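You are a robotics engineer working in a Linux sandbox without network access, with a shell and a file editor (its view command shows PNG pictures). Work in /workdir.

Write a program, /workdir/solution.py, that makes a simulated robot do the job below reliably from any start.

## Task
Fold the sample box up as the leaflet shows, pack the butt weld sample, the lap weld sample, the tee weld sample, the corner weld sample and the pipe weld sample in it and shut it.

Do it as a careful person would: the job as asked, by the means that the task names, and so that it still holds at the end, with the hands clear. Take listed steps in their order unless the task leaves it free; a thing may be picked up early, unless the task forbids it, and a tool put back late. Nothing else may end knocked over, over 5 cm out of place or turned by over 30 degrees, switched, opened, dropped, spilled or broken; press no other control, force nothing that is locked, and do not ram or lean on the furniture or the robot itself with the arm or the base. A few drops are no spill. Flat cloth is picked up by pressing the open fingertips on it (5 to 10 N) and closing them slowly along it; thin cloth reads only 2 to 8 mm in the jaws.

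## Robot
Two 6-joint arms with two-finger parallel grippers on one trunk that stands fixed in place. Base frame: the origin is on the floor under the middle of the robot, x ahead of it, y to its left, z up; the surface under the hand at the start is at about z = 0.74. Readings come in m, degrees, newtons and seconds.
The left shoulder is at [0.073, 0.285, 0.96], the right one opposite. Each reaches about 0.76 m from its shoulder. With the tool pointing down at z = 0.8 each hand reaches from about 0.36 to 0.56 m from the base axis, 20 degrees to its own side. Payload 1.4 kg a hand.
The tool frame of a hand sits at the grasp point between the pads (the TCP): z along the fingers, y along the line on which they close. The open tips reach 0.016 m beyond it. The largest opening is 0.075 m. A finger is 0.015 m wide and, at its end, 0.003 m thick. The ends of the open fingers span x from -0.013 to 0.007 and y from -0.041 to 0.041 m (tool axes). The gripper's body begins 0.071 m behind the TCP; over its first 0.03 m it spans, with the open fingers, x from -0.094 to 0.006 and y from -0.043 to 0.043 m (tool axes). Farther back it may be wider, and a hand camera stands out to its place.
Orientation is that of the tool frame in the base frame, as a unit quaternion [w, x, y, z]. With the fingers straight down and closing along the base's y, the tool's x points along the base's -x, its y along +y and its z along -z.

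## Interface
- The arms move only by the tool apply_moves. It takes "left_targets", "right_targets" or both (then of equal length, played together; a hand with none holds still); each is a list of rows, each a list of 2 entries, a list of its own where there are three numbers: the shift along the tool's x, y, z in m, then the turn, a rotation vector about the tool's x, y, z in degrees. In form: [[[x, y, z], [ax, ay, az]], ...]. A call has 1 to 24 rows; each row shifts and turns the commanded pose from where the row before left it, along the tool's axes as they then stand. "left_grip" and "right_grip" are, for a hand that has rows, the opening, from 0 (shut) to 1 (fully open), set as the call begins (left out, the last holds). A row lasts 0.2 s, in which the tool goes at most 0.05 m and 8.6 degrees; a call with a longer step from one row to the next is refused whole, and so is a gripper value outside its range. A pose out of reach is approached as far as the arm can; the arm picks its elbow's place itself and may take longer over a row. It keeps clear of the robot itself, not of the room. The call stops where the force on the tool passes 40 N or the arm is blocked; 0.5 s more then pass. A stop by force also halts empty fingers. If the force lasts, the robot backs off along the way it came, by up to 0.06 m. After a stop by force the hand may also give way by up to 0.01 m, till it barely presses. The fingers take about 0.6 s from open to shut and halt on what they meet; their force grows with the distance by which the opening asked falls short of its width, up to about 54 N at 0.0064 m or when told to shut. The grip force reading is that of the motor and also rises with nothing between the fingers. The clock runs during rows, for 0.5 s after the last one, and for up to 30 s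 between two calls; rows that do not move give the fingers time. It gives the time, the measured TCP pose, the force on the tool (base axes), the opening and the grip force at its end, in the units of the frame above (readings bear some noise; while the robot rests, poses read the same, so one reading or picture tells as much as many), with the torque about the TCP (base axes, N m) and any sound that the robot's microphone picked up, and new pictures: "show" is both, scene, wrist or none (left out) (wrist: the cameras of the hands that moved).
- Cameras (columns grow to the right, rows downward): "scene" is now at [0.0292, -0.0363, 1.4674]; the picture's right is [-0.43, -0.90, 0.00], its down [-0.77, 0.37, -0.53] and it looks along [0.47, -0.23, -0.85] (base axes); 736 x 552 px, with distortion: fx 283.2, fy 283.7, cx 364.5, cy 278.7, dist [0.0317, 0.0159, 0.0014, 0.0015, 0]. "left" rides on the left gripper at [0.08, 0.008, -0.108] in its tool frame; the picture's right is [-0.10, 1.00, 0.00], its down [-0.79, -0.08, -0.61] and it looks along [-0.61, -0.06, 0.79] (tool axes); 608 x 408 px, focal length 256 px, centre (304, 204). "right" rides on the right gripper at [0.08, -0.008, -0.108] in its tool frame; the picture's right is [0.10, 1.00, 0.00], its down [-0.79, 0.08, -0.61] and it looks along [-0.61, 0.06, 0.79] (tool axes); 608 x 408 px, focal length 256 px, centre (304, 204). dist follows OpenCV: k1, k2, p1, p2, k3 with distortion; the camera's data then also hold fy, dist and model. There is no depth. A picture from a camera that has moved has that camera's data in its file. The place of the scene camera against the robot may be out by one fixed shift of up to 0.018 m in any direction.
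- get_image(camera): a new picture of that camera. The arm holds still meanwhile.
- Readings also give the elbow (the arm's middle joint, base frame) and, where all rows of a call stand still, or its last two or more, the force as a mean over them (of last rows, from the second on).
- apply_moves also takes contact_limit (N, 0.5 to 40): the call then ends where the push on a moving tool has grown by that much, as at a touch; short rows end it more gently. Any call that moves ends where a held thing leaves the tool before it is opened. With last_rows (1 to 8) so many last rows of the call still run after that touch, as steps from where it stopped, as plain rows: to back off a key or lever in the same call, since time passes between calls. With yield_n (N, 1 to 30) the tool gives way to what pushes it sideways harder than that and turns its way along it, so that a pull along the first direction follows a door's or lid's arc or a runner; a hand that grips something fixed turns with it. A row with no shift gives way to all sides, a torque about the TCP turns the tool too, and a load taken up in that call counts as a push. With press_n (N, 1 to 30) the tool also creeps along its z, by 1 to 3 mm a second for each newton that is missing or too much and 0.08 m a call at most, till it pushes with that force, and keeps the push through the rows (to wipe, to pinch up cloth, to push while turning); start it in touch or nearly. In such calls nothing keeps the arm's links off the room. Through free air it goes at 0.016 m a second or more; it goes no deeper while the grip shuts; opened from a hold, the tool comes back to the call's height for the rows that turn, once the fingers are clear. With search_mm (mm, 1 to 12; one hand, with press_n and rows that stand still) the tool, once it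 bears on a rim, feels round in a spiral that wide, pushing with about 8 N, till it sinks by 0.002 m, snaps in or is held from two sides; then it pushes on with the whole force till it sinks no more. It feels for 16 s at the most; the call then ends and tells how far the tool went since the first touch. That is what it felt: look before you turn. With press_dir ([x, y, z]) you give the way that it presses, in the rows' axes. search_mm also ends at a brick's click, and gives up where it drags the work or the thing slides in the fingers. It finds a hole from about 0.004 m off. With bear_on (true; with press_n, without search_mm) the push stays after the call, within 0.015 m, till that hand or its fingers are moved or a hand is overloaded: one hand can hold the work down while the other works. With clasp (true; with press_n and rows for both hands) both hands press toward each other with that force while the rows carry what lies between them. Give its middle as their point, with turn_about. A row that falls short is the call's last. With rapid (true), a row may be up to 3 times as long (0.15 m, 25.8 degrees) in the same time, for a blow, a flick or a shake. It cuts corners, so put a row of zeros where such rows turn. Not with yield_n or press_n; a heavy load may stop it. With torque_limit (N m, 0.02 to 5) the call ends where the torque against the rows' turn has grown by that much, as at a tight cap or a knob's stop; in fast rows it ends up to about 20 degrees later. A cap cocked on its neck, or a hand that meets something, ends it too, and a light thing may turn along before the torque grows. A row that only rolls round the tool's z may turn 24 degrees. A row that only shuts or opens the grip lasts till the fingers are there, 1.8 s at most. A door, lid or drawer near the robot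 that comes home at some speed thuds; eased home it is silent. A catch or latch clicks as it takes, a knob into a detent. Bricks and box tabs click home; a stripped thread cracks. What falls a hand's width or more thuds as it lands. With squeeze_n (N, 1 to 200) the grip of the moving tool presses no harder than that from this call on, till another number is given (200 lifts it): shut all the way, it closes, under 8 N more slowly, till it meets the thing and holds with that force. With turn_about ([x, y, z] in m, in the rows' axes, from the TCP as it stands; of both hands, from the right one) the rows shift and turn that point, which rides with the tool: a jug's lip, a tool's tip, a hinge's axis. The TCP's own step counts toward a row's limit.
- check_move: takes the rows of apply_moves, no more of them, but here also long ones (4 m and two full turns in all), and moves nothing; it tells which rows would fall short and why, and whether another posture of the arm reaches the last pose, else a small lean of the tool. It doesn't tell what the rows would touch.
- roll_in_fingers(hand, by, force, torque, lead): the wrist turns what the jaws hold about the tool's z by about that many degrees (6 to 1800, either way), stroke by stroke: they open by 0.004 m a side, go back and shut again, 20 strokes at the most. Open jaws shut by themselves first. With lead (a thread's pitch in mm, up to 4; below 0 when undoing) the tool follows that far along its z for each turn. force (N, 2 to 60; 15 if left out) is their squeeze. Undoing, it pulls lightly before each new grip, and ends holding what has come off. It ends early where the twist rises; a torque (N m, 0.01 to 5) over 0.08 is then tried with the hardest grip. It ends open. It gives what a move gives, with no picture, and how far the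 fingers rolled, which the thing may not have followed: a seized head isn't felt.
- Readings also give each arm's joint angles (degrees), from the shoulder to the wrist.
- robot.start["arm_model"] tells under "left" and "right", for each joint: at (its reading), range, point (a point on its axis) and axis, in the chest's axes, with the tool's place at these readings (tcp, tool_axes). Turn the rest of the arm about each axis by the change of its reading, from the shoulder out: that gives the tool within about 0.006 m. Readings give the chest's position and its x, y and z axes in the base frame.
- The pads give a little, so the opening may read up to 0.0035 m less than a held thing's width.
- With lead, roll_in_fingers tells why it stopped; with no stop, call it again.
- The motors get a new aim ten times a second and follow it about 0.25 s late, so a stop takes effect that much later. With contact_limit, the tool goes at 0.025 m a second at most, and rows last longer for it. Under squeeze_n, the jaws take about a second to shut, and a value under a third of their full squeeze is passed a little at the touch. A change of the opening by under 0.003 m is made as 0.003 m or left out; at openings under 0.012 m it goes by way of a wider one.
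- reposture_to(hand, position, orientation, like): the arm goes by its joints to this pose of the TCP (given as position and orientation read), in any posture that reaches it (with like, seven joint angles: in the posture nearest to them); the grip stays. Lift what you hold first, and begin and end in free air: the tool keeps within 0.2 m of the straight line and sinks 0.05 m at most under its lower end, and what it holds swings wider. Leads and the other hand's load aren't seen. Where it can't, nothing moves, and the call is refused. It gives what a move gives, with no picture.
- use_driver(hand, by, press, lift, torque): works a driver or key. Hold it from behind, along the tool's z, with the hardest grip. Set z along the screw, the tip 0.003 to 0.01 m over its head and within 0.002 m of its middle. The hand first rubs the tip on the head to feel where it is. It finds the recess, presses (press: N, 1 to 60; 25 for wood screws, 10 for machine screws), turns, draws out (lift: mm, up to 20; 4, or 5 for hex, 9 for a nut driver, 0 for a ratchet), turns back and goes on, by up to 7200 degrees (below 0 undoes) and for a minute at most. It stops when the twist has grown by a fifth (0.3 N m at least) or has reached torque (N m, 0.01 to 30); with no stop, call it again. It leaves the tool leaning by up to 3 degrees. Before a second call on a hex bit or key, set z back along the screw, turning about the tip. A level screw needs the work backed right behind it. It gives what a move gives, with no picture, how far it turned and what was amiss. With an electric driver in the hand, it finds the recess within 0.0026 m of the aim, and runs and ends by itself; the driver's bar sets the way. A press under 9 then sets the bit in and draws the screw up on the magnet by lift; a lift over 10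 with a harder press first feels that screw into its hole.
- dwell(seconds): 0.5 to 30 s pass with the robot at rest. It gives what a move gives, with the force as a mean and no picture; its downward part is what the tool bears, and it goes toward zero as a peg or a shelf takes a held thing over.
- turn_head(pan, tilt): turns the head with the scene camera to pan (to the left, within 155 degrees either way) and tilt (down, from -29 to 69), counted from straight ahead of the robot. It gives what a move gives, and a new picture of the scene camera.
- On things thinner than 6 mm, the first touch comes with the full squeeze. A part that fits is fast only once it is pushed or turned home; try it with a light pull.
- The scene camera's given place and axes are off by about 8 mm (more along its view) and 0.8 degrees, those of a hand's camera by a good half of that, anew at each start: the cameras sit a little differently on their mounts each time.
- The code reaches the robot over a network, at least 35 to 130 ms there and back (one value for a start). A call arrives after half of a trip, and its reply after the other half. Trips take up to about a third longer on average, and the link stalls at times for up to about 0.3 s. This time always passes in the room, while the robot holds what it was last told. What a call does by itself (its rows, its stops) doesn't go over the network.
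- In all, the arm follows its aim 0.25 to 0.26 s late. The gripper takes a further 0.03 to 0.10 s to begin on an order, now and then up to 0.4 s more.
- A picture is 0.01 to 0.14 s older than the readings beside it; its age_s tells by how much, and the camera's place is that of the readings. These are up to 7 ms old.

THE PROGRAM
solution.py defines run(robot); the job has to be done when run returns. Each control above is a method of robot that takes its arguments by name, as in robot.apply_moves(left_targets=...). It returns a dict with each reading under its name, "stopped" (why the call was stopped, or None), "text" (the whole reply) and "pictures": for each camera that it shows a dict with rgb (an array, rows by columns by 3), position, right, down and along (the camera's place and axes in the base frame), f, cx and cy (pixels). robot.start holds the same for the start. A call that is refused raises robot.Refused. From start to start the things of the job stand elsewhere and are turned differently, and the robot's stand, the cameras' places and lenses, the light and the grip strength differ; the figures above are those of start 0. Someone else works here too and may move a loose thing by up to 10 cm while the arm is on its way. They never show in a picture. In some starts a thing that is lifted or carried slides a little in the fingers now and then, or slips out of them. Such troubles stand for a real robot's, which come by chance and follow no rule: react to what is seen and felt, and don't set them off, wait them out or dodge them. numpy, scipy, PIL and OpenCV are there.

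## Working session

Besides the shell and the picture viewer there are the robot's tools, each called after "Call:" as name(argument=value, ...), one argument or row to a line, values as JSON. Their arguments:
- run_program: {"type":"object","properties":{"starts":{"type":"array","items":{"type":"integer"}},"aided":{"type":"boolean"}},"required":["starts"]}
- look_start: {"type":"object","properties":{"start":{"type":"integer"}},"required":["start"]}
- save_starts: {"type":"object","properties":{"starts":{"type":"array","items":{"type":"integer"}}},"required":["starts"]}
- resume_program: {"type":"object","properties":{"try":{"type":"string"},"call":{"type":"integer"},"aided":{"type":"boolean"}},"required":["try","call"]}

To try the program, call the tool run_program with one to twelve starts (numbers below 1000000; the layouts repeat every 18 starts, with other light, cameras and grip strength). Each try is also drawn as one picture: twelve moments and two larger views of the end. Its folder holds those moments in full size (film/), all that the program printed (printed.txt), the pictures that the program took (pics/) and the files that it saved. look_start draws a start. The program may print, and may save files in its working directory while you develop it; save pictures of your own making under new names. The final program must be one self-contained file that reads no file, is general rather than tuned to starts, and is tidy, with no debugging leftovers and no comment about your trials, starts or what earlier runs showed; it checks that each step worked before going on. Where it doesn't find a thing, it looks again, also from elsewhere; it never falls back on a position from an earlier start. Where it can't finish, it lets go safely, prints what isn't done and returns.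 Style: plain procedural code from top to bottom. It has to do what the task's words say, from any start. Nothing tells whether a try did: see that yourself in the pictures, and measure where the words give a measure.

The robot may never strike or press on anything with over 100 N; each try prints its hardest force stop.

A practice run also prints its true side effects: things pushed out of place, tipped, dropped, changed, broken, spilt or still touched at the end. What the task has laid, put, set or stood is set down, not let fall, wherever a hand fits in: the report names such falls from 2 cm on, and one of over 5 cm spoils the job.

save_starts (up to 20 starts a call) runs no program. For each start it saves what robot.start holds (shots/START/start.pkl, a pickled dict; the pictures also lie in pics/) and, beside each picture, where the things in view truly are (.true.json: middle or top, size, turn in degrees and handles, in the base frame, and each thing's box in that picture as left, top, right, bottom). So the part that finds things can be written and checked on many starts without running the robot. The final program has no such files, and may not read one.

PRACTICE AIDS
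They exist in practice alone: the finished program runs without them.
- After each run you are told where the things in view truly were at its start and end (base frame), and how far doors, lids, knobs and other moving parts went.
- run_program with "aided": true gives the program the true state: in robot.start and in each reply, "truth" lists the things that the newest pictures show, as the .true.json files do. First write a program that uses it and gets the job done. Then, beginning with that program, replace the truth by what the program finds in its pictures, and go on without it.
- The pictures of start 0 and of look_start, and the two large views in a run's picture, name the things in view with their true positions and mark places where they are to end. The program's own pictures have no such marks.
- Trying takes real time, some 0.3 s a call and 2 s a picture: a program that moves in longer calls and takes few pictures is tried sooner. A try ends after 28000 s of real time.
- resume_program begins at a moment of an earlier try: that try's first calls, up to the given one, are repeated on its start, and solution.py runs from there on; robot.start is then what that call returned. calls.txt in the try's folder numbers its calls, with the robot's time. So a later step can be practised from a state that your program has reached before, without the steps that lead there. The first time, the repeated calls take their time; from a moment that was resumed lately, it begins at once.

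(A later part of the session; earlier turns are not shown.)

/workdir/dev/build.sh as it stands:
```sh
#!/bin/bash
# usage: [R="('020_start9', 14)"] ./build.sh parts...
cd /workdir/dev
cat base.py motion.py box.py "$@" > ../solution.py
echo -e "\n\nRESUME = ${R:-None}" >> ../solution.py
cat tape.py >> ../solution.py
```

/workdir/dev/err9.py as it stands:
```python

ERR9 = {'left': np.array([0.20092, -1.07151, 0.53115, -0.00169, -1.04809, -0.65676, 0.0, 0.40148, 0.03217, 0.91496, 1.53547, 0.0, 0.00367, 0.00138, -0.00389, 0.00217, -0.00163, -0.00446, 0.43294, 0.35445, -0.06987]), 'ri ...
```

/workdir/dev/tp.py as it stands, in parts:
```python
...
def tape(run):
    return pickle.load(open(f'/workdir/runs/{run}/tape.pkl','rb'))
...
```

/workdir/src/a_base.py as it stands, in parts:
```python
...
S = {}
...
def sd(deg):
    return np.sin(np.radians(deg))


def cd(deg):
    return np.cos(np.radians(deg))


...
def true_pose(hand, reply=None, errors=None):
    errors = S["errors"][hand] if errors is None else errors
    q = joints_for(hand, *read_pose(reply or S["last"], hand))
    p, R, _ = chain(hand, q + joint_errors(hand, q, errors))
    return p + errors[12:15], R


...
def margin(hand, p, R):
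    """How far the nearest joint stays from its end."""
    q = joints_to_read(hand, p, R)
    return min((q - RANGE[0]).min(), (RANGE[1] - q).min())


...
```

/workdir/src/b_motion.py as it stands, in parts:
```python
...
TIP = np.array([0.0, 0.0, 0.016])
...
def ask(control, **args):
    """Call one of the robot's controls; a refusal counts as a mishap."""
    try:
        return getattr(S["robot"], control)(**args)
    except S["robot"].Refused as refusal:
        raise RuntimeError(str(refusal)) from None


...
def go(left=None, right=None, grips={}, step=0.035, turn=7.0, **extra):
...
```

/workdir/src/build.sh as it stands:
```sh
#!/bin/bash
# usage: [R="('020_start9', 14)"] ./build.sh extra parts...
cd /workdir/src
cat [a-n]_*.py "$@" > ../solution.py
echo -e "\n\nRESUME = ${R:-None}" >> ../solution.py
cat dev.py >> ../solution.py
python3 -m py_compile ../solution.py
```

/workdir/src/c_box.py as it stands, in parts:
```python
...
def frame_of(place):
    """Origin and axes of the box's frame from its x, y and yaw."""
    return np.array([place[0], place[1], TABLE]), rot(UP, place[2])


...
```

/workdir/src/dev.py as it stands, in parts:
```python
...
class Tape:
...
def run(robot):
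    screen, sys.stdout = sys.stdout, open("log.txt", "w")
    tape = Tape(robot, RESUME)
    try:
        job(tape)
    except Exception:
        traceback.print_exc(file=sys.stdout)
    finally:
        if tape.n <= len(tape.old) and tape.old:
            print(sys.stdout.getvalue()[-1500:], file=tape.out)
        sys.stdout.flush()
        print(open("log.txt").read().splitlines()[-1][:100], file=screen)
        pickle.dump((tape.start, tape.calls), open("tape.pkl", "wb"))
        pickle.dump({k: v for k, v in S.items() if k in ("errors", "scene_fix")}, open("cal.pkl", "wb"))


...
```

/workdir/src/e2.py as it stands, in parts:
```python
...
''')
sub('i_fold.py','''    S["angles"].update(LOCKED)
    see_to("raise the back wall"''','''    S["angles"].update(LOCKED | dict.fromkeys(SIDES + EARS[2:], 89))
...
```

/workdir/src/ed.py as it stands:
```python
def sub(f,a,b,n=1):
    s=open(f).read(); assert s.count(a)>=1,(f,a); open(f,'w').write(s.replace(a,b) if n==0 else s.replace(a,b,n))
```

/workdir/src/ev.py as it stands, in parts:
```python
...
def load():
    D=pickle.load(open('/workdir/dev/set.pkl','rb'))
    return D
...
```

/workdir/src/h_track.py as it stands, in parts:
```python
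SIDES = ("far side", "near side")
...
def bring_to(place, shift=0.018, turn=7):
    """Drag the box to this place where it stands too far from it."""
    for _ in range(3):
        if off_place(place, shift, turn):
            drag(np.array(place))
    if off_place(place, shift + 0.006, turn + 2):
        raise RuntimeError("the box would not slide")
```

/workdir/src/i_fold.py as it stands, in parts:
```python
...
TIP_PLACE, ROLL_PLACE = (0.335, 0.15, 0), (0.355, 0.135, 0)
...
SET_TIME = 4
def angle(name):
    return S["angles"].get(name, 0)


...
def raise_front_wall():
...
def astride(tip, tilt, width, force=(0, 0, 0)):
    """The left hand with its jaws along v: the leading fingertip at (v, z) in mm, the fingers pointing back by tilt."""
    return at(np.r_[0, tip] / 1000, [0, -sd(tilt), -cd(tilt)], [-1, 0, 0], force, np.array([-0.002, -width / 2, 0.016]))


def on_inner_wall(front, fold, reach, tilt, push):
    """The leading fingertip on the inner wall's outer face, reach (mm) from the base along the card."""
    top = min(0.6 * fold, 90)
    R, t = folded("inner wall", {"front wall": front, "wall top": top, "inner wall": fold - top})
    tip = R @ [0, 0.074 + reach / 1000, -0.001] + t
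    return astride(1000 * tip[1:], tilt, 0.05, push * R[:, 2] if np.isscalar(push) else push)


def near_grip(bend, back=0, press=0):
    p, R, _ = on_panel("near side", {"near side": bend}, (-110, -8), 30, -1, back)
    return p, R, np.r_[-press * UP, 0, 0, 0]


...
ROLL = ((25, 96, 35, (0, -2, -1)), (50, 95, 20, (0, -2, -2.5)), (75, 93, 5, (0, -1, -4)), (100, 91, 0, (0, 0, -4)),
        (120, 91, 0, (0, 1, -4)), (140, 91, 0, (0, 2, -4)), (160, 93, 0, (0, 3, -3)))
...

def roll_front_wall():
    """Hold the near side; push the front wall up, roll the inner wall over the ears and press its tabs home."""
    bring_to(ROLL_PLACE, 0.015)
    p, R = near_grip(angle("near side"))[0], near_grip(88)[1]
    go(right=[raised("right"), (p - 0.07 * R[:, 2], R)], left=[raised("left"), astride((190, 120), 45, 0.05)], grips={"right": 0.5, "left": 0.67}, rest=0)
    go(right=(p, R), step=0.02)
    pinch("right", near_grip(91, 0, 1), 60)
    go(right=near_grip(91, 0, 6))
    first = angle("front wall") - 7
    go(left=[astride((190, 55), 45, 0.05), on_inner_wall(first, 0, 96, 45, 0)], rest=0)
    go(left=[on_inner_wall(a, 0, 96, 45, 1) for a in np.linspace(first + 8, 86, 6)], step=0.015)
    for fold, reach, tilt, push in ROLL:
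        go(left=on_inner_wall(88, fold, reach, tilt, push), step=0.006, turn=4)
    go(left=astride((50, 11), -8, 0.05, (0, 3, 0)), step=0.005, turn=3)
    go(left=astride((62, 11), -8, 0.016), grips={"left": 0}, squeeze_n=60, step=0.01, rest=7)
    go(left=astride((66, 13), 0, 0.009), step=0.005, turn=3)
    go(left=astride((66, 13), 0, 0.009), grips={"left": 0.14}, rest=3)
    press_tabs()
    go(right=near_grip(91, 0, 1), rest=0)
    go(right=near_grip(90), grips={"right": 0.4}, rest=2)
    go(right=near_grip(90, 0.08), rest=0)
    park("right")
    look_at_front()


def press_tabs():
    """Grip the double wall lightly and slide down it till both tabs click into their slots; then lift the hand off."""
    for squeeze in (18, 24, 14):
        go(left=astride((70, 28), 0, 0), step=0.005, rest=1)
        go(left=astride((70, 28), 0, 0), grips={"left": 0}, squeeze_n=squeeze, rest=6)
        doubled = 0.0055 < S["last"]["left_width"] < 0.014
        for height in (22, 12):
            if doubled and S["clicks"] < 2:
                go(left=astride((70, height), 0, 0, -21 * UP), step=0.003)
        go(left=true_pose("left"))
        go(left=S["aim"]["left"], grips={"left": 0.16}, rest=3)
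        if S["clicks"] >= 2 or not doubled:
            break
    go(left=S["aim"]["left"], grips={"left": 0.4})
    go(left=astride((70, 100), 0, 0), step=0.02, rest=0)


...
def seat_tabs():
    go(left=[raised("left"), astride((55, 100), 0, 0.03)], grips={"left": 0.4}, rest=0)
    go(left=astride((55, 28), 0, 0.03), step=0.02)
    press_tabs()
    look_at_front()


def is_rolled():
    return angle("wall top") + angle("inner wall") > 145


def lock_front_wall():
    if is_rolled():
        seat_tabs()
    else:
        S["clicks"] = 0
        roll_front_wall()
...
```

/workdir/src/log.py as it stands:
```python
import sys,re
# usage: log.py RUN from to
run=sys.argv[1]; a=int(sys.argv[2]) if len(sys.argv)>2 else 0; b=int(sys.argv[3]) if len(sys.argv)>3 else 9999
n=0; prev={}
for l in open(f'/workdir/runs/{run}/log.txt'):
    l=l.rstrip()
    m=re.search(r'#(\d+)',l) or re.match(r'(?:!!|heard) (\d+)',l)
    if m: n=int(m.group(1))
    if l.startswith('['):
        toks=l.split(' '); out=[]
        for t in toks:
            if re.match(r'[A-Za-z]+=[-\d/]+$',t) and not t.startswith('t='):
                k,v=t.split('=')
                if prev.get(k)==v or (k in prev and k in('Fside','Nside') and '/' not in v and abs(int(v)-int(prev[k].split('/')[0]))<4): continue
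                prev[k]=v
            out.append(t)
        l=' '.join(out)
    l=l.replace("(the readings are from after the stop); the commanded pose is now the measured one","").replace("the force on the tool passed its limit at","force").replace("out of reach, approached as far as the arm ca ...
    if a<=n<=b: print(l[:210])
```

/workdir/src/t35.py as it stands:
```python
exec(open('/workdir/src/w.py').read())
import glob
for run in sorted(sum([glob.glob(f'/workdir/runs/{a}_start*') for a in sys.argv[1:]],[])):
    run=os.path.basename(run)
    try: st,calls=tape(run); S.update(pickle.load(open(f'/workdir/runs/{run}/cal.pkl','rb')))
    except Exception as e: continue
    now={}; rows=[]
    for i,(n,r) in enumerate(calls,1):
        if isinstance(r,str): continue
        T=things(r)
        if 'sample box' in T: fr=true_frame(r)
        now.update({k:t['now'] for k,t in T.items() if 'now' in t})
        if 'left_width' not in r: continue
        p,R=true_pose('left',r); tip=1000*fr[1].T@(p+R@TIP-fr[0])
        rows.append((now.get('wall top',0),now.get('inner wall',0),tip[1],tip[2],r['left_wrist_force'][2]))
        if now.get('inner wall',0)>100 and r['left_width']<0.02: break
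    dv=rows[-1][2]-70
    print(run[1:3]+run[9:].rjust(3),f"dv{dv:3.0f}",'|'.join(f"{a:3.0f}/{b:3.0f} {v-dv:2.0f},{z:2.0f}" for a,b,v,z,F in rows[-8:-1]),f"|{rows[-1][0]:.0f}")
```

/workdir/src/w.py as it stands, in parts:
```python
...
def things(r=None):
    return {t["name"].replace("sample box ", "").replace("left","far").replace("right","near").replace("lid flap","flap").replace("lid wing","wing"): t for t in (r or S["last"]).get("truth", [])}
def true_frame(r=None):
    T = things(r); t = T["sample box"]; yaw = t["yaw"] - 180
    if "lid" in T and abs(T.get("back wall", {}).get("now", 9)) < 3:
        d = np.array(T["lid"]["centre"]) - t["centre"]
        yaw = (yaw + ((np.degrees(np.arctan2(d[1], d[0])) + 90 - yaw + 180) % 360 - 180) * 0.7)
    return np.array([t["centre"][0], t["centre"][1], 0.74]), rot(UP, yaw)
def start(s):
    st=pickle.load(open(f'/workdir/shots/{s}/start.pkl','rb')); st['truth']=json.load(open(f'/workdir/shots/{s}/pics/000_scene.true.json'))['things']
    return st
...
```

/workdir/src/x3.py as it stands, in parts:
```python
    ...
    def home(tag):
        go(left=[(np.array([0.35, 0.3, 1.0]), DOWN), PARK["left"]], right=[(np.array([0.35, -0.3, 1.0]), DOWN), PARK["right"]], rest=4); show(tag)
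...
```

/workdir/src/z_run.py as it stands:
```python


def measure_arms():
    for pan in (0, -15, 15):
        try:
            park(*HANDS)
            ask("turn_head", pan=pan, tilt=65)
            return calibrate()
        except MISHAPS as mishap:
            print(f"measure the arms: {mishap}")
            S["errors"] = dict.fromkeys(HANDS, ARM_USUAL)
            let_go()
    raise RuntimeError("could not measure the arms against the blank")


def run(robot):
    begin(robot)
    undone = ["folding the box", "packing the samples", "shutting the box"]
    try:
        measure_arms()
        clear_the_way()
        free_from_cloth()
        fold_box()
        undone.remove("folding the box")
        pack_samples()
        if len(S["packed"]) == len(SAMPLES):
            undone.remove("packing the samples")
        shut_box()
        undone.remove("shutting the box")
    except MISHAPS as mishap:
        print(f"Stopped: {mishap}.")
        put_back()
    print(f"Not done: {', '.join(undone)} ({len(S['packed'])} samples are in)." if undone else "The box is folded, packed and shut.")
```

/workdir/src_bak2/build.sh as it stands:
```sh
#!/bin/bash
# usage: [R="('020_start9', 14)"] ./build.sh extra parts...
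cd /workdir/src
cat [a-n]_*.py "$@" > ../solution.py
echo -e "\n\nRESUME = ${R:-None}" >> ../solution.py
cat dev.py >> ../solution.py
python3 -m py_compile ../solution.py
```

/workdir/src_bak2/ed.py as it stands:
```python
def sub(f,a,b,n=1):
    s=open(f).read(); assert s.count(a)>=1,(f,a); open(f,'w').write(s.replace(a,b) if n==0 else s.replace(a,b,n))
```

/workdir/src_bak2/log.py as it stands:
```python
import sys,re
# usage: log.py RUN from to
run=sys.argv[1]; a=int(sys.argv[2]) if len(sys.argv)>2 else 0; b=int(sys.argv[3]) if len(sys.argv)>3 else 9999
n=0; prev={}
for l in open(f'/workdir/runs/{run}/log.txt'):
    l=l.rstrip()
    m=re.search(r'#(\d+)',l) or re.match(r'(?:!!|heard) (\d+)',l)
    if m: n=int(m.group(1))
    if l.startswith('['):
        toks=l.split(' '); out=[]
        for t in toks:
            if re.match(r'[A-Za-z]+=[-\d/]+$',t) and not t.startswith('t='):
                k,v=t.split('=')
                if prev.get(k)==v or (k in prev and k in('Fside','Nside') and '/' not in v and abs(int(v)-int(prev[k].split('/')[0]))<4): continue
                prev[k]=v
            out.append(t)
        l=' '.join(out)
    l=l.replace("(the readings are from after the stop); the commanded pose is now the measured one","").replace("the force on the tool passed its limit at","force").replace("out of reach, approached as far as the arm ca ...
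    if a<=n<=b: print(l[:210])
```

```bash
cd /workdir/src; sed -e 's/rows.append((now.get(.wall top.,0),now.get(.inner wall.,0),tip\[1\],tip\[2\],r\[.left_wrist_force.\]\[2\]))/rows.append((now.get("wall top",0),now.get("inner wall",0),now.get("far side",0),now.get("near side",0),now.get("far front ear",0)))/' -e 's/dv=rows\[-1\]\[2\]-70/dv=0/' -e 's/{v-dv:2.0f},{z:2.0f}" for a,b,v,z,F in rows\[-8:-1\]/{v:2.0f},{z:2.0f},{F:2.0f}" for a,b,v,z,F in rows[-11:-4]/' t35.py > t36.py; python3 t36.py 062 063; python3 log.py 063_start10 60 155 | cut -c1-150
```

```text
62  0 dv  0   1/  0 85,89,84|  4/  3 84,89,88|  8/  6 84,89,90| 28/ 13 84,89,92| 59/ 13 85,90,96| 82/ 12 88,90,97| 97/ 16 90,90,93 |71
62  1 dv  0   1/  1 85,90,84|  4/  3 84,90,88|  8/  7 84,90,90| 28/ 13 84,90,92| 56/ 13 84,91,95| 81/ 12 88,91,97| 98/ 13 90,91,93 |68
62 10 dv  0   1/  0 85,90,83|  4/  3 83,90,88| 10/  8 83,90,91| 32/ 13 83,90,93| 59/ 13 84,90,97| 82/ 12 88,90,96| 98/ 13 90,90,93 |66
62 13 dv  0   1/  0 85,89,84|  4/  3 84,89,88| 10/  9 84,89,91| 33/ 13 84,89,93| 57/ 13 84,89,96| 82/ 12 88,89,97| 96/ 14 90,90,94 |67
62 14 dv  0   1/  1 83,90,84|  4/  3 82,90,88| 11/  9 82,90,91| 29/ 13 82,90,93| 55/ 13 83,90,97| 77/ 13 87,90,98| 96/ 13 90,90,92 |76
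62 15 dv  0   1/  0 85,90,84|  4/  3 84,90,88| 10/  8 84,90,91| 32/ 13 84,91,92| 59/ 13 85,91,96| 80/ 13 88,91,97| 98/ 13 90,91,93 |69
62  2 dv  0   1/  0 85,90,83|  4/  3 83,90,88|  9/  7 83,90,91| 30/ 13 83,90,93| 59/ 13 84,90,97| 82/ 12 88,90,96| 98/ 14 90,90,93 |68
62 27 dv  0   1/  0 85,90,84|  4/  3 84,90,88|  9/  7 84,90,90| 29/ 13 84,90,92| 57/ 13 85,90,95| 80/ 12 88,90,97| 97/ 13 90,90,92 |68
62 35 dv  0   1/  0 85,90,84|  4/  3 84,90,88| 10/  8 84,90,91| 31/ 13 84,90,92| 58/ 13 85,90,96| 81/ 12 88,90,97| 98/ 14 90,90,93 |67
62  4 dv  0   1/  0 85,90,84|  4/  3 84,90,88| 10/  8 84,90,91| 32/ 13 84,90,92| 58/ 13 84,90,96| 82/ 12 88,90,97| 98/ 14 90,90,93 |67
62  6 dv  0   1/  0 86,90,84|  4/  3 84,90,88| 10/  8 84,90,91| 30/ 13 84,90,92| 58/ 13 85,90,95| 81/ 12 88,90,97| 98/ 13 90,90,93 |69
62  8 dv  0   1/  0 86,90,84|  4/  3 84,90,88|  9/  8 84,90,90| 31/ 13 84,90,92| 55/ 13 85,90,95| 78/ 13 87,90,97| 98/ 12 90,90,93 |68
63  0 dv  0   1/  0 85,89,82|  3/  2 83,89,88| 10/  8 83,89,91| 33/ 13 83,89,93| 61/ 13 84,89,97| 84/ 12 89,89,96| 96/ 17 90,90,94 |68
63 10 dv  0   1/  1 81,90,84|  4/  3 80,90,88|  8/  7 80,90,91| 27/ 13 80,90,94| 45/ 20 80,90,97| 42/ 51 82,90,96| 37/ 78 83,90,93 |56
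63 13 dv  0   1/  0 85,90,84|  4/  3 84,90,88|  9/  8 84,90,91| 30/ 13 84,90,92| 57/ 13 85,90,95| 82/ 12 88,90,96| 98/ 14 90,90,94 |66
63 15 dv  0   1/  1 85,90,84|  4/  3 84,90,88|  9/  8 84,90,91| 29/ 13 84,90,92| 56/ 13 84,90,96| 79/ 13 88,90,98| 97/ 13 90,90,92 |68
63 19 dv  0   1/  1 86,90,84|  4/  3 84,90,88|  9/  8 84,90,90| 29/ 13 84,90,92| 55/ 13 85,90,95| 77/ 13 87,90,97| 97/ 13 90,90,92 |67
63  2 dv  0   1/  0 85,90,84|  4/  3 84,90,88| 10/  8 84,90,91| 32/ 13 84,90,92| 60/ 13 85,90,96| 83/ 12 88,90,96| 98/ 15 90,90,93 |67
63 21 dv  0   1/  0 86,90,83|  4/  3 84,90,88| 11/  9 84,90,91| 32/ 13 84,90,92| 59/ 13 84,90,96| 82/ 12 88,90,96| 98/ 14 90,90,93 |67
63 23 dv  0   1/  0 86,90,84|  4/  3 86,90,88| 11/  9 86,90,91| 33/ 13 84,90,92| 59/ 13 85,90,96| 82/ 12 88,90,96| 98/ 14 91,90,93 |66
63 25 dv  0   1/  0 86,90,83|  4/  3 84,90,88|  8/  7 84,90,91| 28/ 13 83,90,92| 56/ 13 84,90,96| 82/ 12 88,90,96| 98/ 14 90,90,92 |66
63 29 dv  0   1/  1 85,90,84|  4/  3 84,90,88|  9/  7 84,90,91| 28/ 13 84,90,92| 53/ 13 84,90,95| 76/ 13 87,90,98| 97/ 13 90,90,91 |68
63 35 dv  0   1/  1 84,90,84|  4/  3 83,90,88|  8/  6 83,90,91| 28/ 13 83,90,92| 55/ 13 84,90,96| 79/ 12 88,90,97| 98/ 14 90,90,93 |67
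63  8 dv  0   1/  0 86,90,84|  4/  3 84,90,88|  9/  8 84,90,90| 30/ 13 84,90,92| 54/ 13 85,90,95| 76/ 13 87,90,97| 96/ 13 90,90,91 |68
[l ok 271/0.70] #64 t=191 box=(303,141,-0.2) err=(-5,2,0.0) Fside=16
[l ok 256/0.71] #65 t=194 box=(305,141,-0.2) err=(-3,2,0.0)
[l ok 235/0.64] #72 t=209 box=(290,140,0.3) err=(-4,2,0.1) Fside=31
[l ok 207/0.60] #73 t=211 box=(290,137,0.0) err=(-4,-1,-0.2)
[l ok 210/0.61] #85 t=240 box=(361,145,0.2) err=(-3,2,0.2) Fside=78
[l ok 229/0.74] #86 t=244 box=(362,143,-0.1) err=(-2,-0,-0.3) Nside=5/1
[l ok 198/0.57] #93 t=258 box=(367,143,-0.5) err=(-3,-0,-0.3) Nside=26
[l ok 193/0.63] #94 t=261 box=(367,143,-0.6) err=(-3,0,-0.4) Nside=27/24
[l ok 220/0.58] #103 t=280 box=(338,123,-0.5) err=(-2,1,-0.5) Nside=68
[r ok 142/0.56] #105 t=289 box=(336,122,-0.1) err=(-4,0,-0.1)
[r ok 122/0.53] #114 t=309 box=(336,133,-0.2) err=(-1,-3,-0.2) Nside=82
[l ok 183/0.50] #118 t=321 box=(333,136,-0.2) err=(-4,0,-0.4)
[l ok 164/0.60] #126 t=346 box=(335,138,0.3) err=(-2,2,0.1) Fbe=81
[l ok 251/0.57] #135 t=370 box=(335,137,-0.0) err=(-2,1,-0.2) Nbe=81/84
[l ok 136/0.53] #144 t=394 box=(334,139,0.4) err=(-4,2,0.1) Ffe=84 Nside=85/82
[l ok 191/0.48] #153 t=418 box=(334,136,0.3) err=(-4,-1,0.1) Fside=82 Nside=86/82 Nfe=89/84
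```

```bash
cd /workdir/src; cat > t37.py <<'EOF'
exec(open('/workdir/src/w.py').read())
import glob
for run in sorted(sum([glob.glob(f'/workdir/runs/{a}_start*') for a in sys.argv[1:]],[])):
    run=os.path.basename(run)
    try: st,calls=tape(run); S.update(pickle.load(open(f'/workdir/runs/{run}/cal.pkl','rb')))
    except Exception as e: continue
    now={}; o=run; wait=0
    for i,(n,r) in enumerate(calls,1):
        if isinstance(r,str): continue
        T=things(r)
        if 'sample box' in T: fr=true_frame(r); tilt=T['sample box']['tilt']
        now.update({k:t['now'] for k,t in T.items() if 'now' in t})
        if now.get('far back ear',0)>30: break
        if n=='dwell':
            nm=max(SIDES,key=lambda s:now.get(s,0)); h='left' if nm=='far side' else 'right'
            p,R=true_pose(h,r); tip=1000*fr[1].T@(p+R@TIP-fr[0]); X=fr[1].T@R
            o+=f" |#{i} {nm[0]} {now[nm]:.0f} tilt{tilt} tip{np.round(tip)} z{np.round(X[:,2],2)} w{1000*r[h+'_width']:.1f}"; wait=4
        elif wait:
            wait-=1
            if not wait: o+=f" ->{now[nm]:.0f}"
    print(o, 'end',now['far side'],now['near side'])
EOF
python3 t37.py 062 063
```

```text
062_start0 |#83 f 145 tilt1 tip[77.  6. 14.] z[ 0.85  0.02 -0.53] w2.5 ->85 |#120 n 140 tilt1 tip[-84.   4.  16.] z[-0.68  0.55 -0.49] w2.5 ->82 end 86.4 81.9
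062_start1 |#100 f 145 tilt1 tip[72.  6. 13.] z[ 0.84  0.03 -0.55] w2.5 ->85 |#137 n 141 tilt2 tip[-86.   2.  17.] z[-0.68  0.54 -0.49] w2.2 ->82 end 85.4 82.2
062_start10 |#81 f 145 tilt1 tip[78.  3. 14.] z[ 0.84  0.01 -0.53] w2.5 ->84 |#109 n 141 tilt1 tip[-82.   1.  16.] z[-0.68  0.54 -0.49] w2.3 ->82 end 86.2 82.1
062_start13 |#109 f 146 tilt0 tip[77.  2. 12.] z[ 0.84  0.02 -0.55] w2.3 ->84 |#147 n 140 tilt2 tip[-82.   4.  21.] z[-0.68  0.55 -0.49] w2.1 ->82 end 85.2 81.8
062_start14 |#161 f 142 tilt2 tip[84.  6. 14.] z[ 0.84  0.01 -0.55] w2.8 ->83 |#198 n 140 tilt2 tip[-85.   2.  17.] z[-0.67  0.55 -0.49] w2.4 ->82 end 87.0 81.9
062_start15 |#92 f 146 tilt2 tip[80. -3. 14.] z[ 0.85 -0.   -0.53] w2.2 ->85 |#128 n 141 tilt2 tip[-79.  -1.  17.] z[-0.67  0.56 -0.49] w2.2 ->82 end 85.8 82.1
062_start2 |#80 f 145 tilt1 tip[79.  2. 13.] z[ 0.84 -0.   -0.54] w2.1 ->84 |#118 n 141 tilt2 tip[-82.   5.  18.] z[-0.67  0.55 -0.49] w2.1 ->82 end 85.8 82.1
062_start27 |#82 f 146 tilt1 tip[80.  2. 14.] z[ 0.84  0.01 -0.54] w2.2 ->85 |#118 n 140 tilt2 tip[-81.   4.  18.] z[-0.68  0.54 -0.5 ] w2.2 ->82 end 85.9 81.9
062_start35 |#110 f 145 tilt1 tip[76.  5. 15.] z[ 0.84  0.03 -0.54] w2.5 ->85 |#146 n 140 tilt2 tip[-83.   4.  16.] z[-0.67  0.55 -0.49] w2.4 ->82 end 86.2 82.1
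062_start4 |#92 f 145 tilt1 tip[73.  2. 11.] z[ 0.84  0.   -0.55] w2.5 ->85 |#129 n 141 tilt2 tip[-88.   6.  18.] z[-0.67  0.56 -0.49] w2.3 ->82 end 85.5 82.3
062_start6 |#90 f 146 tilt1 tip[84.  5. 15.] z[ 0.85  0.   -0.53] w2.3 ->85 |#126 n 141 tilt2 tip[-79.   5.  16.] z[-0.68  0.54 -0.49] w2.3 ->82 end 86.1 82.3
062_start8 |#113 f 147 tilt0 tip[67.  4. 14.] z[ 0.85  0.04 -0.53] w2.2 ->85 |#150 n 141 tilt2 tip[-92.   1.  14.] z[-0.68  0.54 -0.49] w2.2 ->83 end 84.5 82.5
063_start0 |#84 f 146 tilt0 tip[75.  1. 14.] z[ 0.85  0.01 -0.53] w2.5 ->85 |#120 n 141 tilt2 tip[-81.   9.  19.] z[-0.68  0.55 -0.49] w2.2 ->82 end 85.6 81.9
063_start10 |#81 f 138 tilt2 tip[87.  4. 16.] z[ 0.84  0.01 -0.54] w5.6 ->80 |#110 n 140 tilt2 tip[-82.   1.  17.] z[-0.68  0.54 -0.49] w2.3 ->82 end 87.2 81.9
063_start13 |#112 f 146 tilt1 tip[77.  5. 13.] z[ 0.84  0.03 -0.54] w2.3 ->85 |#149 n 141 tilt1 tip[-83.   3.  16.] z[-0.68  0.55 -0.49] w2.3 ->82 end 85.0 82.4
063_start15 |#92 f 146 tilt1 tip[81. -2. 13.] z[ 0.84 -0.   -0.54] w2.2 ->84 |#129 n 141 tilt2 tip[-81.  -1.  15.] z[-0.67  0.56 -0.49] w2.2 ->82 end 85.7 82.2
063_start19 |#98 f 146 tilt1 tip[69.  5. 16.] z[ 0.85  0.02 -0.53] w2.5 ->85 |#142 n 141 tilt2 tip[-87.   3.  15.] z[-0.69  0.54 -0.49] w2.2 ->82 end 86.5 82.2
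063_start2 |#89 f 146 tilt0 tip[77.  5. 12.] z[ 0.84  0.02 -0.55] w2.1 ->85 |#126 n 141 tilt2 tip[-82.   5.  17.] z[-0.68  0.55 -0.49] w2.1 ->82 end 86.2 82.2
063_start21 |#90 f 146 tilt1 tip[78. -5. 13.] z[ 0.85  0.02 -0.53] w2.6 ->85 |#127 n 140 tilt2 tip[-84.  -2.  16.] z[-0.68  0.55 -0.49] w2.3 ->82 end 84.1 82.4
063_start23 |#100 f 146 tilt1 tip[80. -0. 14.] z[ 0.85  0.02 -0.53] w2.5 ->85 |#137 n 141 tilt2 tip[-80.  -0.  16.] z[-0.67  0.55 -0.49] w2.3 ->83 end 85.5 82.5
063_start25 |#90 f 146 tilt1 tip[69.  7. 14.] z[ 0.84  0.03 -0.54] w2.5 ->85 |#127 n 140 tilt2 tip[-91.   6.  17.] z[-0.68  0.55 -0.49] w2.2 ->82 end 85.5 81.9
063_start29 |#101 f 145 tilt1 tip[78.  9. 14.] z[ 0.84  0.03 -0.54] w2.6 ->84 |#137 n 140 tilt2 tip[-80.  10.  18.] z[-0.68  0.54 -0.49] w2.2 ->82 end 86.4 82.0
063_start35 |#82 f 144 tilt1 tip[84.  7. 11.] z[ 0.83  0.02 -0.55] w2.5 ->84 |#144 n 141 tilt2 tip[-81.   3.  17.] z[-0.67  0.55 -0.49] w2.3 ->82 end 86.1 82.3
063_start8 |#104 f 147 tilt0 tip[66.  7. 15.] z[ 0.84  0.04 -0.54] w2.2 ->85 |#140 n 141 tilt2 tip[-90.   1.  16.] z[-0.67  0.55 -0.49] w2.4 ->82 end 85.2 82.0
```

```bash
cd /workdir/src; cp -r /workdir/src /workdir/src_bak3; python3 - <<'EOF'
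import sys
sys.path.insert(0,'/workdir/src')
from ed import sub
sub('i_fold.py','''def roll_front_wall():
    """Hold the near side; push the front wall up, roll the inner wall over the ears and press its tabs home."""
    bring_to(ROLL_PLACE, 0.015)
''','''def roll_inner_wall():
    """Push the straight wall up with the leading finger and roll it over the ears."""
    first = angle("front wall") - 7
    go(left=[astride((190, 55), 45, 0.05), on_inner_wall(first, 0, 96, 45, 0)], rest=0)
    go(left=[on_inner_wall(a, 0, 96, 45, 1) for a in np.linspace(first + 8, 86, 6)], step=0.015)
    for fold, reach, tilt, push in ROLL:
        go(left=on_inner_wall(88, fold, reach, tilt, push), step=0.006, turn=4)
    go(left=astride((50, 11), -8, 0.05, (0, 3, 0)), step=0.005, turn=3)


def nip_inner_wall():
    """Where the wall is already hooked, push it up with the trailing finger and bring the leading one down on the hook."""
    def behind(bend, reach, tilt, width, force=(0, 0, 0)):
        return astride((76 + reach * cd(bend) - width * cd(tilt), reach * sd(bend) + width * sd(tilt)), tilt, width / 1000, force)

    first = angle("front wall") - 15
    go(left=[behind(first, 100, 50, 75), behind(first, 42, 50, 75)], grips={"left": 1}, step=0.02, rest=0)
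    go(left=[behind(a, 42, 50, 75, (0, -1, 0)) for a in np.linspace(first + 15, 90, 5)], step=0.012)
    go(left=behind(90, 42, 50, 22, (0, -1.5, 0)), grips={"left": 0.3}, step=0.009)
    go(left=behind(90, 38, 25, 22, (0, -1.5, -5)), step=0.004, turn=4)
    ask("dwell", seconds=SET_TIME)
    go(left=[behind(90, 32, 0, 22, (0, 0, -5)), behind(90, 13, -8, 22, (0, 1, -3))], step=0.004, turn=4)


def roll_front_wall():
    """Hold the near side; push the front wall up, roll the inner wall over the ears and press its tabs home."""
    bring_to(ROLL_PLACE, 0.025, 10)
''')
sub('i_fold.py','''    first = angle("front wall") - 7
    go(left=[astride((190, 55), 45, 0.05), on_inner_wall(first, 0, 96, 45, 0)], rest=0)
    go(left=[on_inner_wall(a, 0, 96, 45, 1) for a in np.linspace(first + 8, 86, 6)], step=0.015)
    for fold, reach, tilt, push in ROLL:
        go(left=on_inner_wall(88, fold, reach, tilt, push), step=0.006, turn=4)
    go(left=astride((50, 11), -8, 0.05, (0, 3, 0)), step=0.005, turn=3)
    go(left=astride((62, 11)''','''    if inner_bend() < 50:
        roll_inner_wall()
    else:
        nip_inner_wall()
    go(left=astride((62, 11)''')
sub('i_fold.py','''def is_rolled():
    return angle("wall top") + angle("inner wall") > 145


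def lock_front_wall():
    if is_rolled():
        seat_tabs()
    else:
''','''def inner_bend():
    return angle("wall top") + angle("inner wall")


def lock_front_wall():
    if inner_bend() > 145:
        seat_tabs()
    elif angle("front wall") < 26:
        raise_front_wall()
    else:
''')
sub('i_fold.py','''    go(right=near_grip(91, 0, 1), rest=0)
    go(right=near_grip(90), grips''','''    go(right=near_grip(91, 0, 1), rest=0)
    go(right=near_grip(90), grips''')
sub('dev.py','''    tape = Tape(robot, RESUME)''','''    global RESUME
    if isinstance(RESUME, list):
        RESUME = min(RESUME, key=lambda r: abs(r[2] - robot.start["time_s"]))
    tape = Tape(robot, RESUME)''')
EOF
cat > t38.py <<'EOF'
exec(open('/workdir/src/w.py').read())
S.update(pickle.load(open(f'/workdir/runs/063_start10/cal.pkl','rb')))
def behind(bend, reach, tilt, width, force=(0, 0, 0)):
    return astride((76 + reach * cd(bend) - width * cd(tilt), reach * sd(bend) + width * sd(tilt)), tilt, width / 1000, force)
for place in (ROLL_PLACE,(0.375,0.15,10),(0.335,0.155,-10),(0.375,0.12,-10),(0.335,0.12,10)):
    S['frame']=frame_of(place)
    print(place,[round(margin('left',*behind(*a)[:2])) for a in ((37,100,50,75),(15,42,50,75),(37,42,50,75),(90,42,50,75),(90,42,50,22),(90,38,25,22),(90,13,-8,22))], round(margin('right',*near_grip(91)[:2])), round(margin('left',*astride((190,55),45,0.05)[:2])))
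EOF
python3 t38.py; sed -n 175,186p ../runs/063_start10/calls.txt | cut -c1-150; sed -n 209p ../runs/063_start10/calls.txt | cut -c1-150
```

```text
(0.355, 0.135, 0) [30, 37, 37, 36, 36, 56, 52] 72 28
(0.375, 0.15, 10) [37, 36, 36, 36, 36, 55, 50] 65 36
(0.335, 0.155, -10) [16, 32, 31, 36, 35, 50, 56] 72 15
(0.375, 0.12, -10) [17, 33, 33, 37, 37, 47, 49] 74 15
(0.335, 0.12, 10) [37, 36, 35, 36, 36, 44, 53] 67 43
175 470.8 s apply_moves
176 472.5 s apply_moves
177 473.9 s apply_moves
178 475.3 s apply_moves
179 476.7 s apply_moves
180 478.3 s apply_moves
181 480.5 s apply_moves
182 482.1 s apply_moves
183 484.1 s apply_moves
184 485.3 s apply_moves
185 486.7 s apply_moves
186 488.7 s apply_moves
209 531.9 s apply_moves
```

```bash
cd /workdir/src; python3 - <<'EOF'
import sys
sys.path.insert(0,'/workdir/src')
from ed import sub
sub('i_fold.py','bring_to(ROLL_PLACE, 0.025, 10)','bring_to(ROLL_PLACE, 0.035, 12)')
sub('i_fold.py','''    for squeeze in (18, 24, 14):
        go(left=astride((70, 28), 0, 0), step=0.005, rest=1)
        go(left=astride((70, 28), 0, 0), grips={"left": 0}, squeeze_n=squeeze, rest=6)
        doubled = 0.0055 < S["last"]["left_width"] < 0.014
        for height in (22, 12):''','''    for squeeze, top in PRESSES():
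        go(left=astride((70, top), 0, 0), step=0.005, rest=1)
        go(left=astride((70, top), 0, 0), grips={"left": 0}, squeeze_n=squeeze, rest=6)
        doubled = 0.0055 < S["last"]["left_width"] < 0.014
        for height in (top - 6, 12):''')
EOF
cat > x5.py <<'EOF'


def PRESSES():
    if RESUME[1] == 209:
        return ((18, 28), (24, 28), (14, 28)) if S["robot"].n < 209 else ((18, 28), (14, 28), (12, 42), (20, 42), (8, 36))
    return ((18, 28), (12, 42), (20, 42), (8, 46), (10, 34), (30, 46))


def raise_back_wall():
    raise SystemError("end of test")
EOF
R="[('063_start10',185,486.7),('063_start10',209,531.9)]" ./build.sh z_run.py x5.py; ls ../runs | tail -3
```

```text
063_start29
063_start35
063_start8
```

Call:
resume_program(
  try="063_start10",
  call=185,
  aided=true,
)

```text
start 10: the program ran to its end; ended at 999 s after 214 calls; force stops 0; side effects: none; picture: runs/064_start10/film.png
truly, at the start (base frame, m): sample box middle [0.32, -0.027, 0.741], turned 173.0 degrees; butt weld sample middle [0.618, -0.307, 0.748], turned -95.0 degrees; sample box inside top [0.32, -0.029, 0.743], turned 173.0 degrees; lap weld sample middle [0.495, -0.292, 0.748], turned 45.0 degrees; tee weld sample middle [0.462, -0.428, 0.762], turned 9.0 degrees; corner weld sample middle [0.564, -0.423, 0.762], turned 59.0 degrees; pipe weld sample middle [0.44, -0.493, 0.757], turned 63.0 degrees; sample box right side middle [0.203, -0.013, 0.741], turned to -0.0 degrees (shut 90.0, open 0.0); sample box lid flap middle [0.286, -0.313, 0.741], turned to 0.0 degrees (shut 90.0, open 0.0); sample box back wall middle [0.308, -0.128, 0.741], turned to -0.0 degrees (shut 90.0, open 0.0); sample box right back ear middle [0.191, -0.113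, 0.741], turned to 0.0 degrees (shut 90.0, open 0.0); sample box front wall middle [0.332, 0.073, 0.741], turned to -0.0 degrees (shut 90.0, open 0.0); sample box right front ear middle [0.215, 0.086, 0.741], turned to -0.0 degrees (shut 90.0, open 0.0); sample box wall top middle [0.336, 0.102, 0.741], turned to -0.0 degrees (shut 90.0, open 0.0); sample box lid middle [0.297, -0.222, 0.741], turned to -0.0 degrees (shut 90.0, open 0.0); sample box left side middle [0.438, -0.042, 0.741], turned to -0.0 degrees (shut 90.0, open 0.0)
truly, at the end (base frame, m): sample box middle [0.338, 0.206, 0.741], turned 127.0 degrees; butt weld sample middle [0.618, -0.307, 0.748], turned -95.0 degrees; sample box inside top [0.337, 0.205, 0.743], turned 127.0 degrees; lap weld sample middle [0.495, -0.292, 0.748], turned 45.0 degrees; tee weld sample middle [0.462, -0.428, 0.762], turned 9.0 degrees; corner weld sample middle [0.564, -0.423, 0.762], turned 59.0 degrees; pipe weld sample middle [0.44, -0.493, 0.757], turned 63.0 degrees; sample box right side middle [0.281, 0.281, 0.768], turned to 82.3 degrees (shut 90.0, open 0.0); sample box right front ear middle [0.357, 0.303, 0.772], turned to 83.8 degrees (shut 90.0, open 0.0); sample box inner wall middle [0.417, 0.266, 0.809], turned to 71.7 degrees (shut 90.0, open 0.0); sample box right back ear middle [0.239, 0.213, 0.772], turned to 83.3 degrees (shut 90.0, open 0.0); sample box wall top middle [0.427, 0.273, 0.784], turned to 2.0 degrees (shut 90.0, open 0.0); sample box front wall middle [0.411, 0.261, 0.762], turned to 48.7 degrees (shut 90.0, open 0.0); stop pin middle [0.5, 0.384, 0.774], turned -90.0 degrees; sample box left front ear middle [0.439, 0.198, 0.773], turned to 81.3 degrees (shut 90.0, open 0.0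); stop pin middle [0.5, 0.44, 0.774], turned -90.0 degrees
truly, parts that move: sample box right side turns from 90 (shut) to 0 (open) degrees: -0 at the start, -0 to 140.5 on the way, 82.3 at the end; sample box lid flap turns from 90 (shut) to 0 (open) degrees: 0 at the start, 0 to 1.3 on the way, 0.7 at the end; sample box back wall turns from 90 (shut) to 0 (open) degrees: -0 at the start, -2.4 to 16.7 on the way, 16.7 at the end; sample box right back ear turns from 90 (shut) to 0 (open) degrees: 0 at the start, -9.1 to 145.8 on the way, 83.3 at the end; sample box front wall turns from 90 (shut) to 0 (open) degrees: -0 at the start, -0.7 to 92.4 on the way, 48.7 at the end; sample box right front ear turns from 90 (shut) to 0 (open) degrees: -0 at the start, -8.9 to 144.8 on the way, 83.8 at the end; sample box wall top turns from 90 (shut) to 0 (open) degrees: -0 at the start, -10.3 to 60.7 on the way, 2 at the end; sample box lid turns from 90 (shut) to 0 (open) degrees: -0 at the start, -0.1 to 0.6 on the way, 0 at the end
Not done: folding the box, packing the samples, shutting the box (0 samples are in).
```

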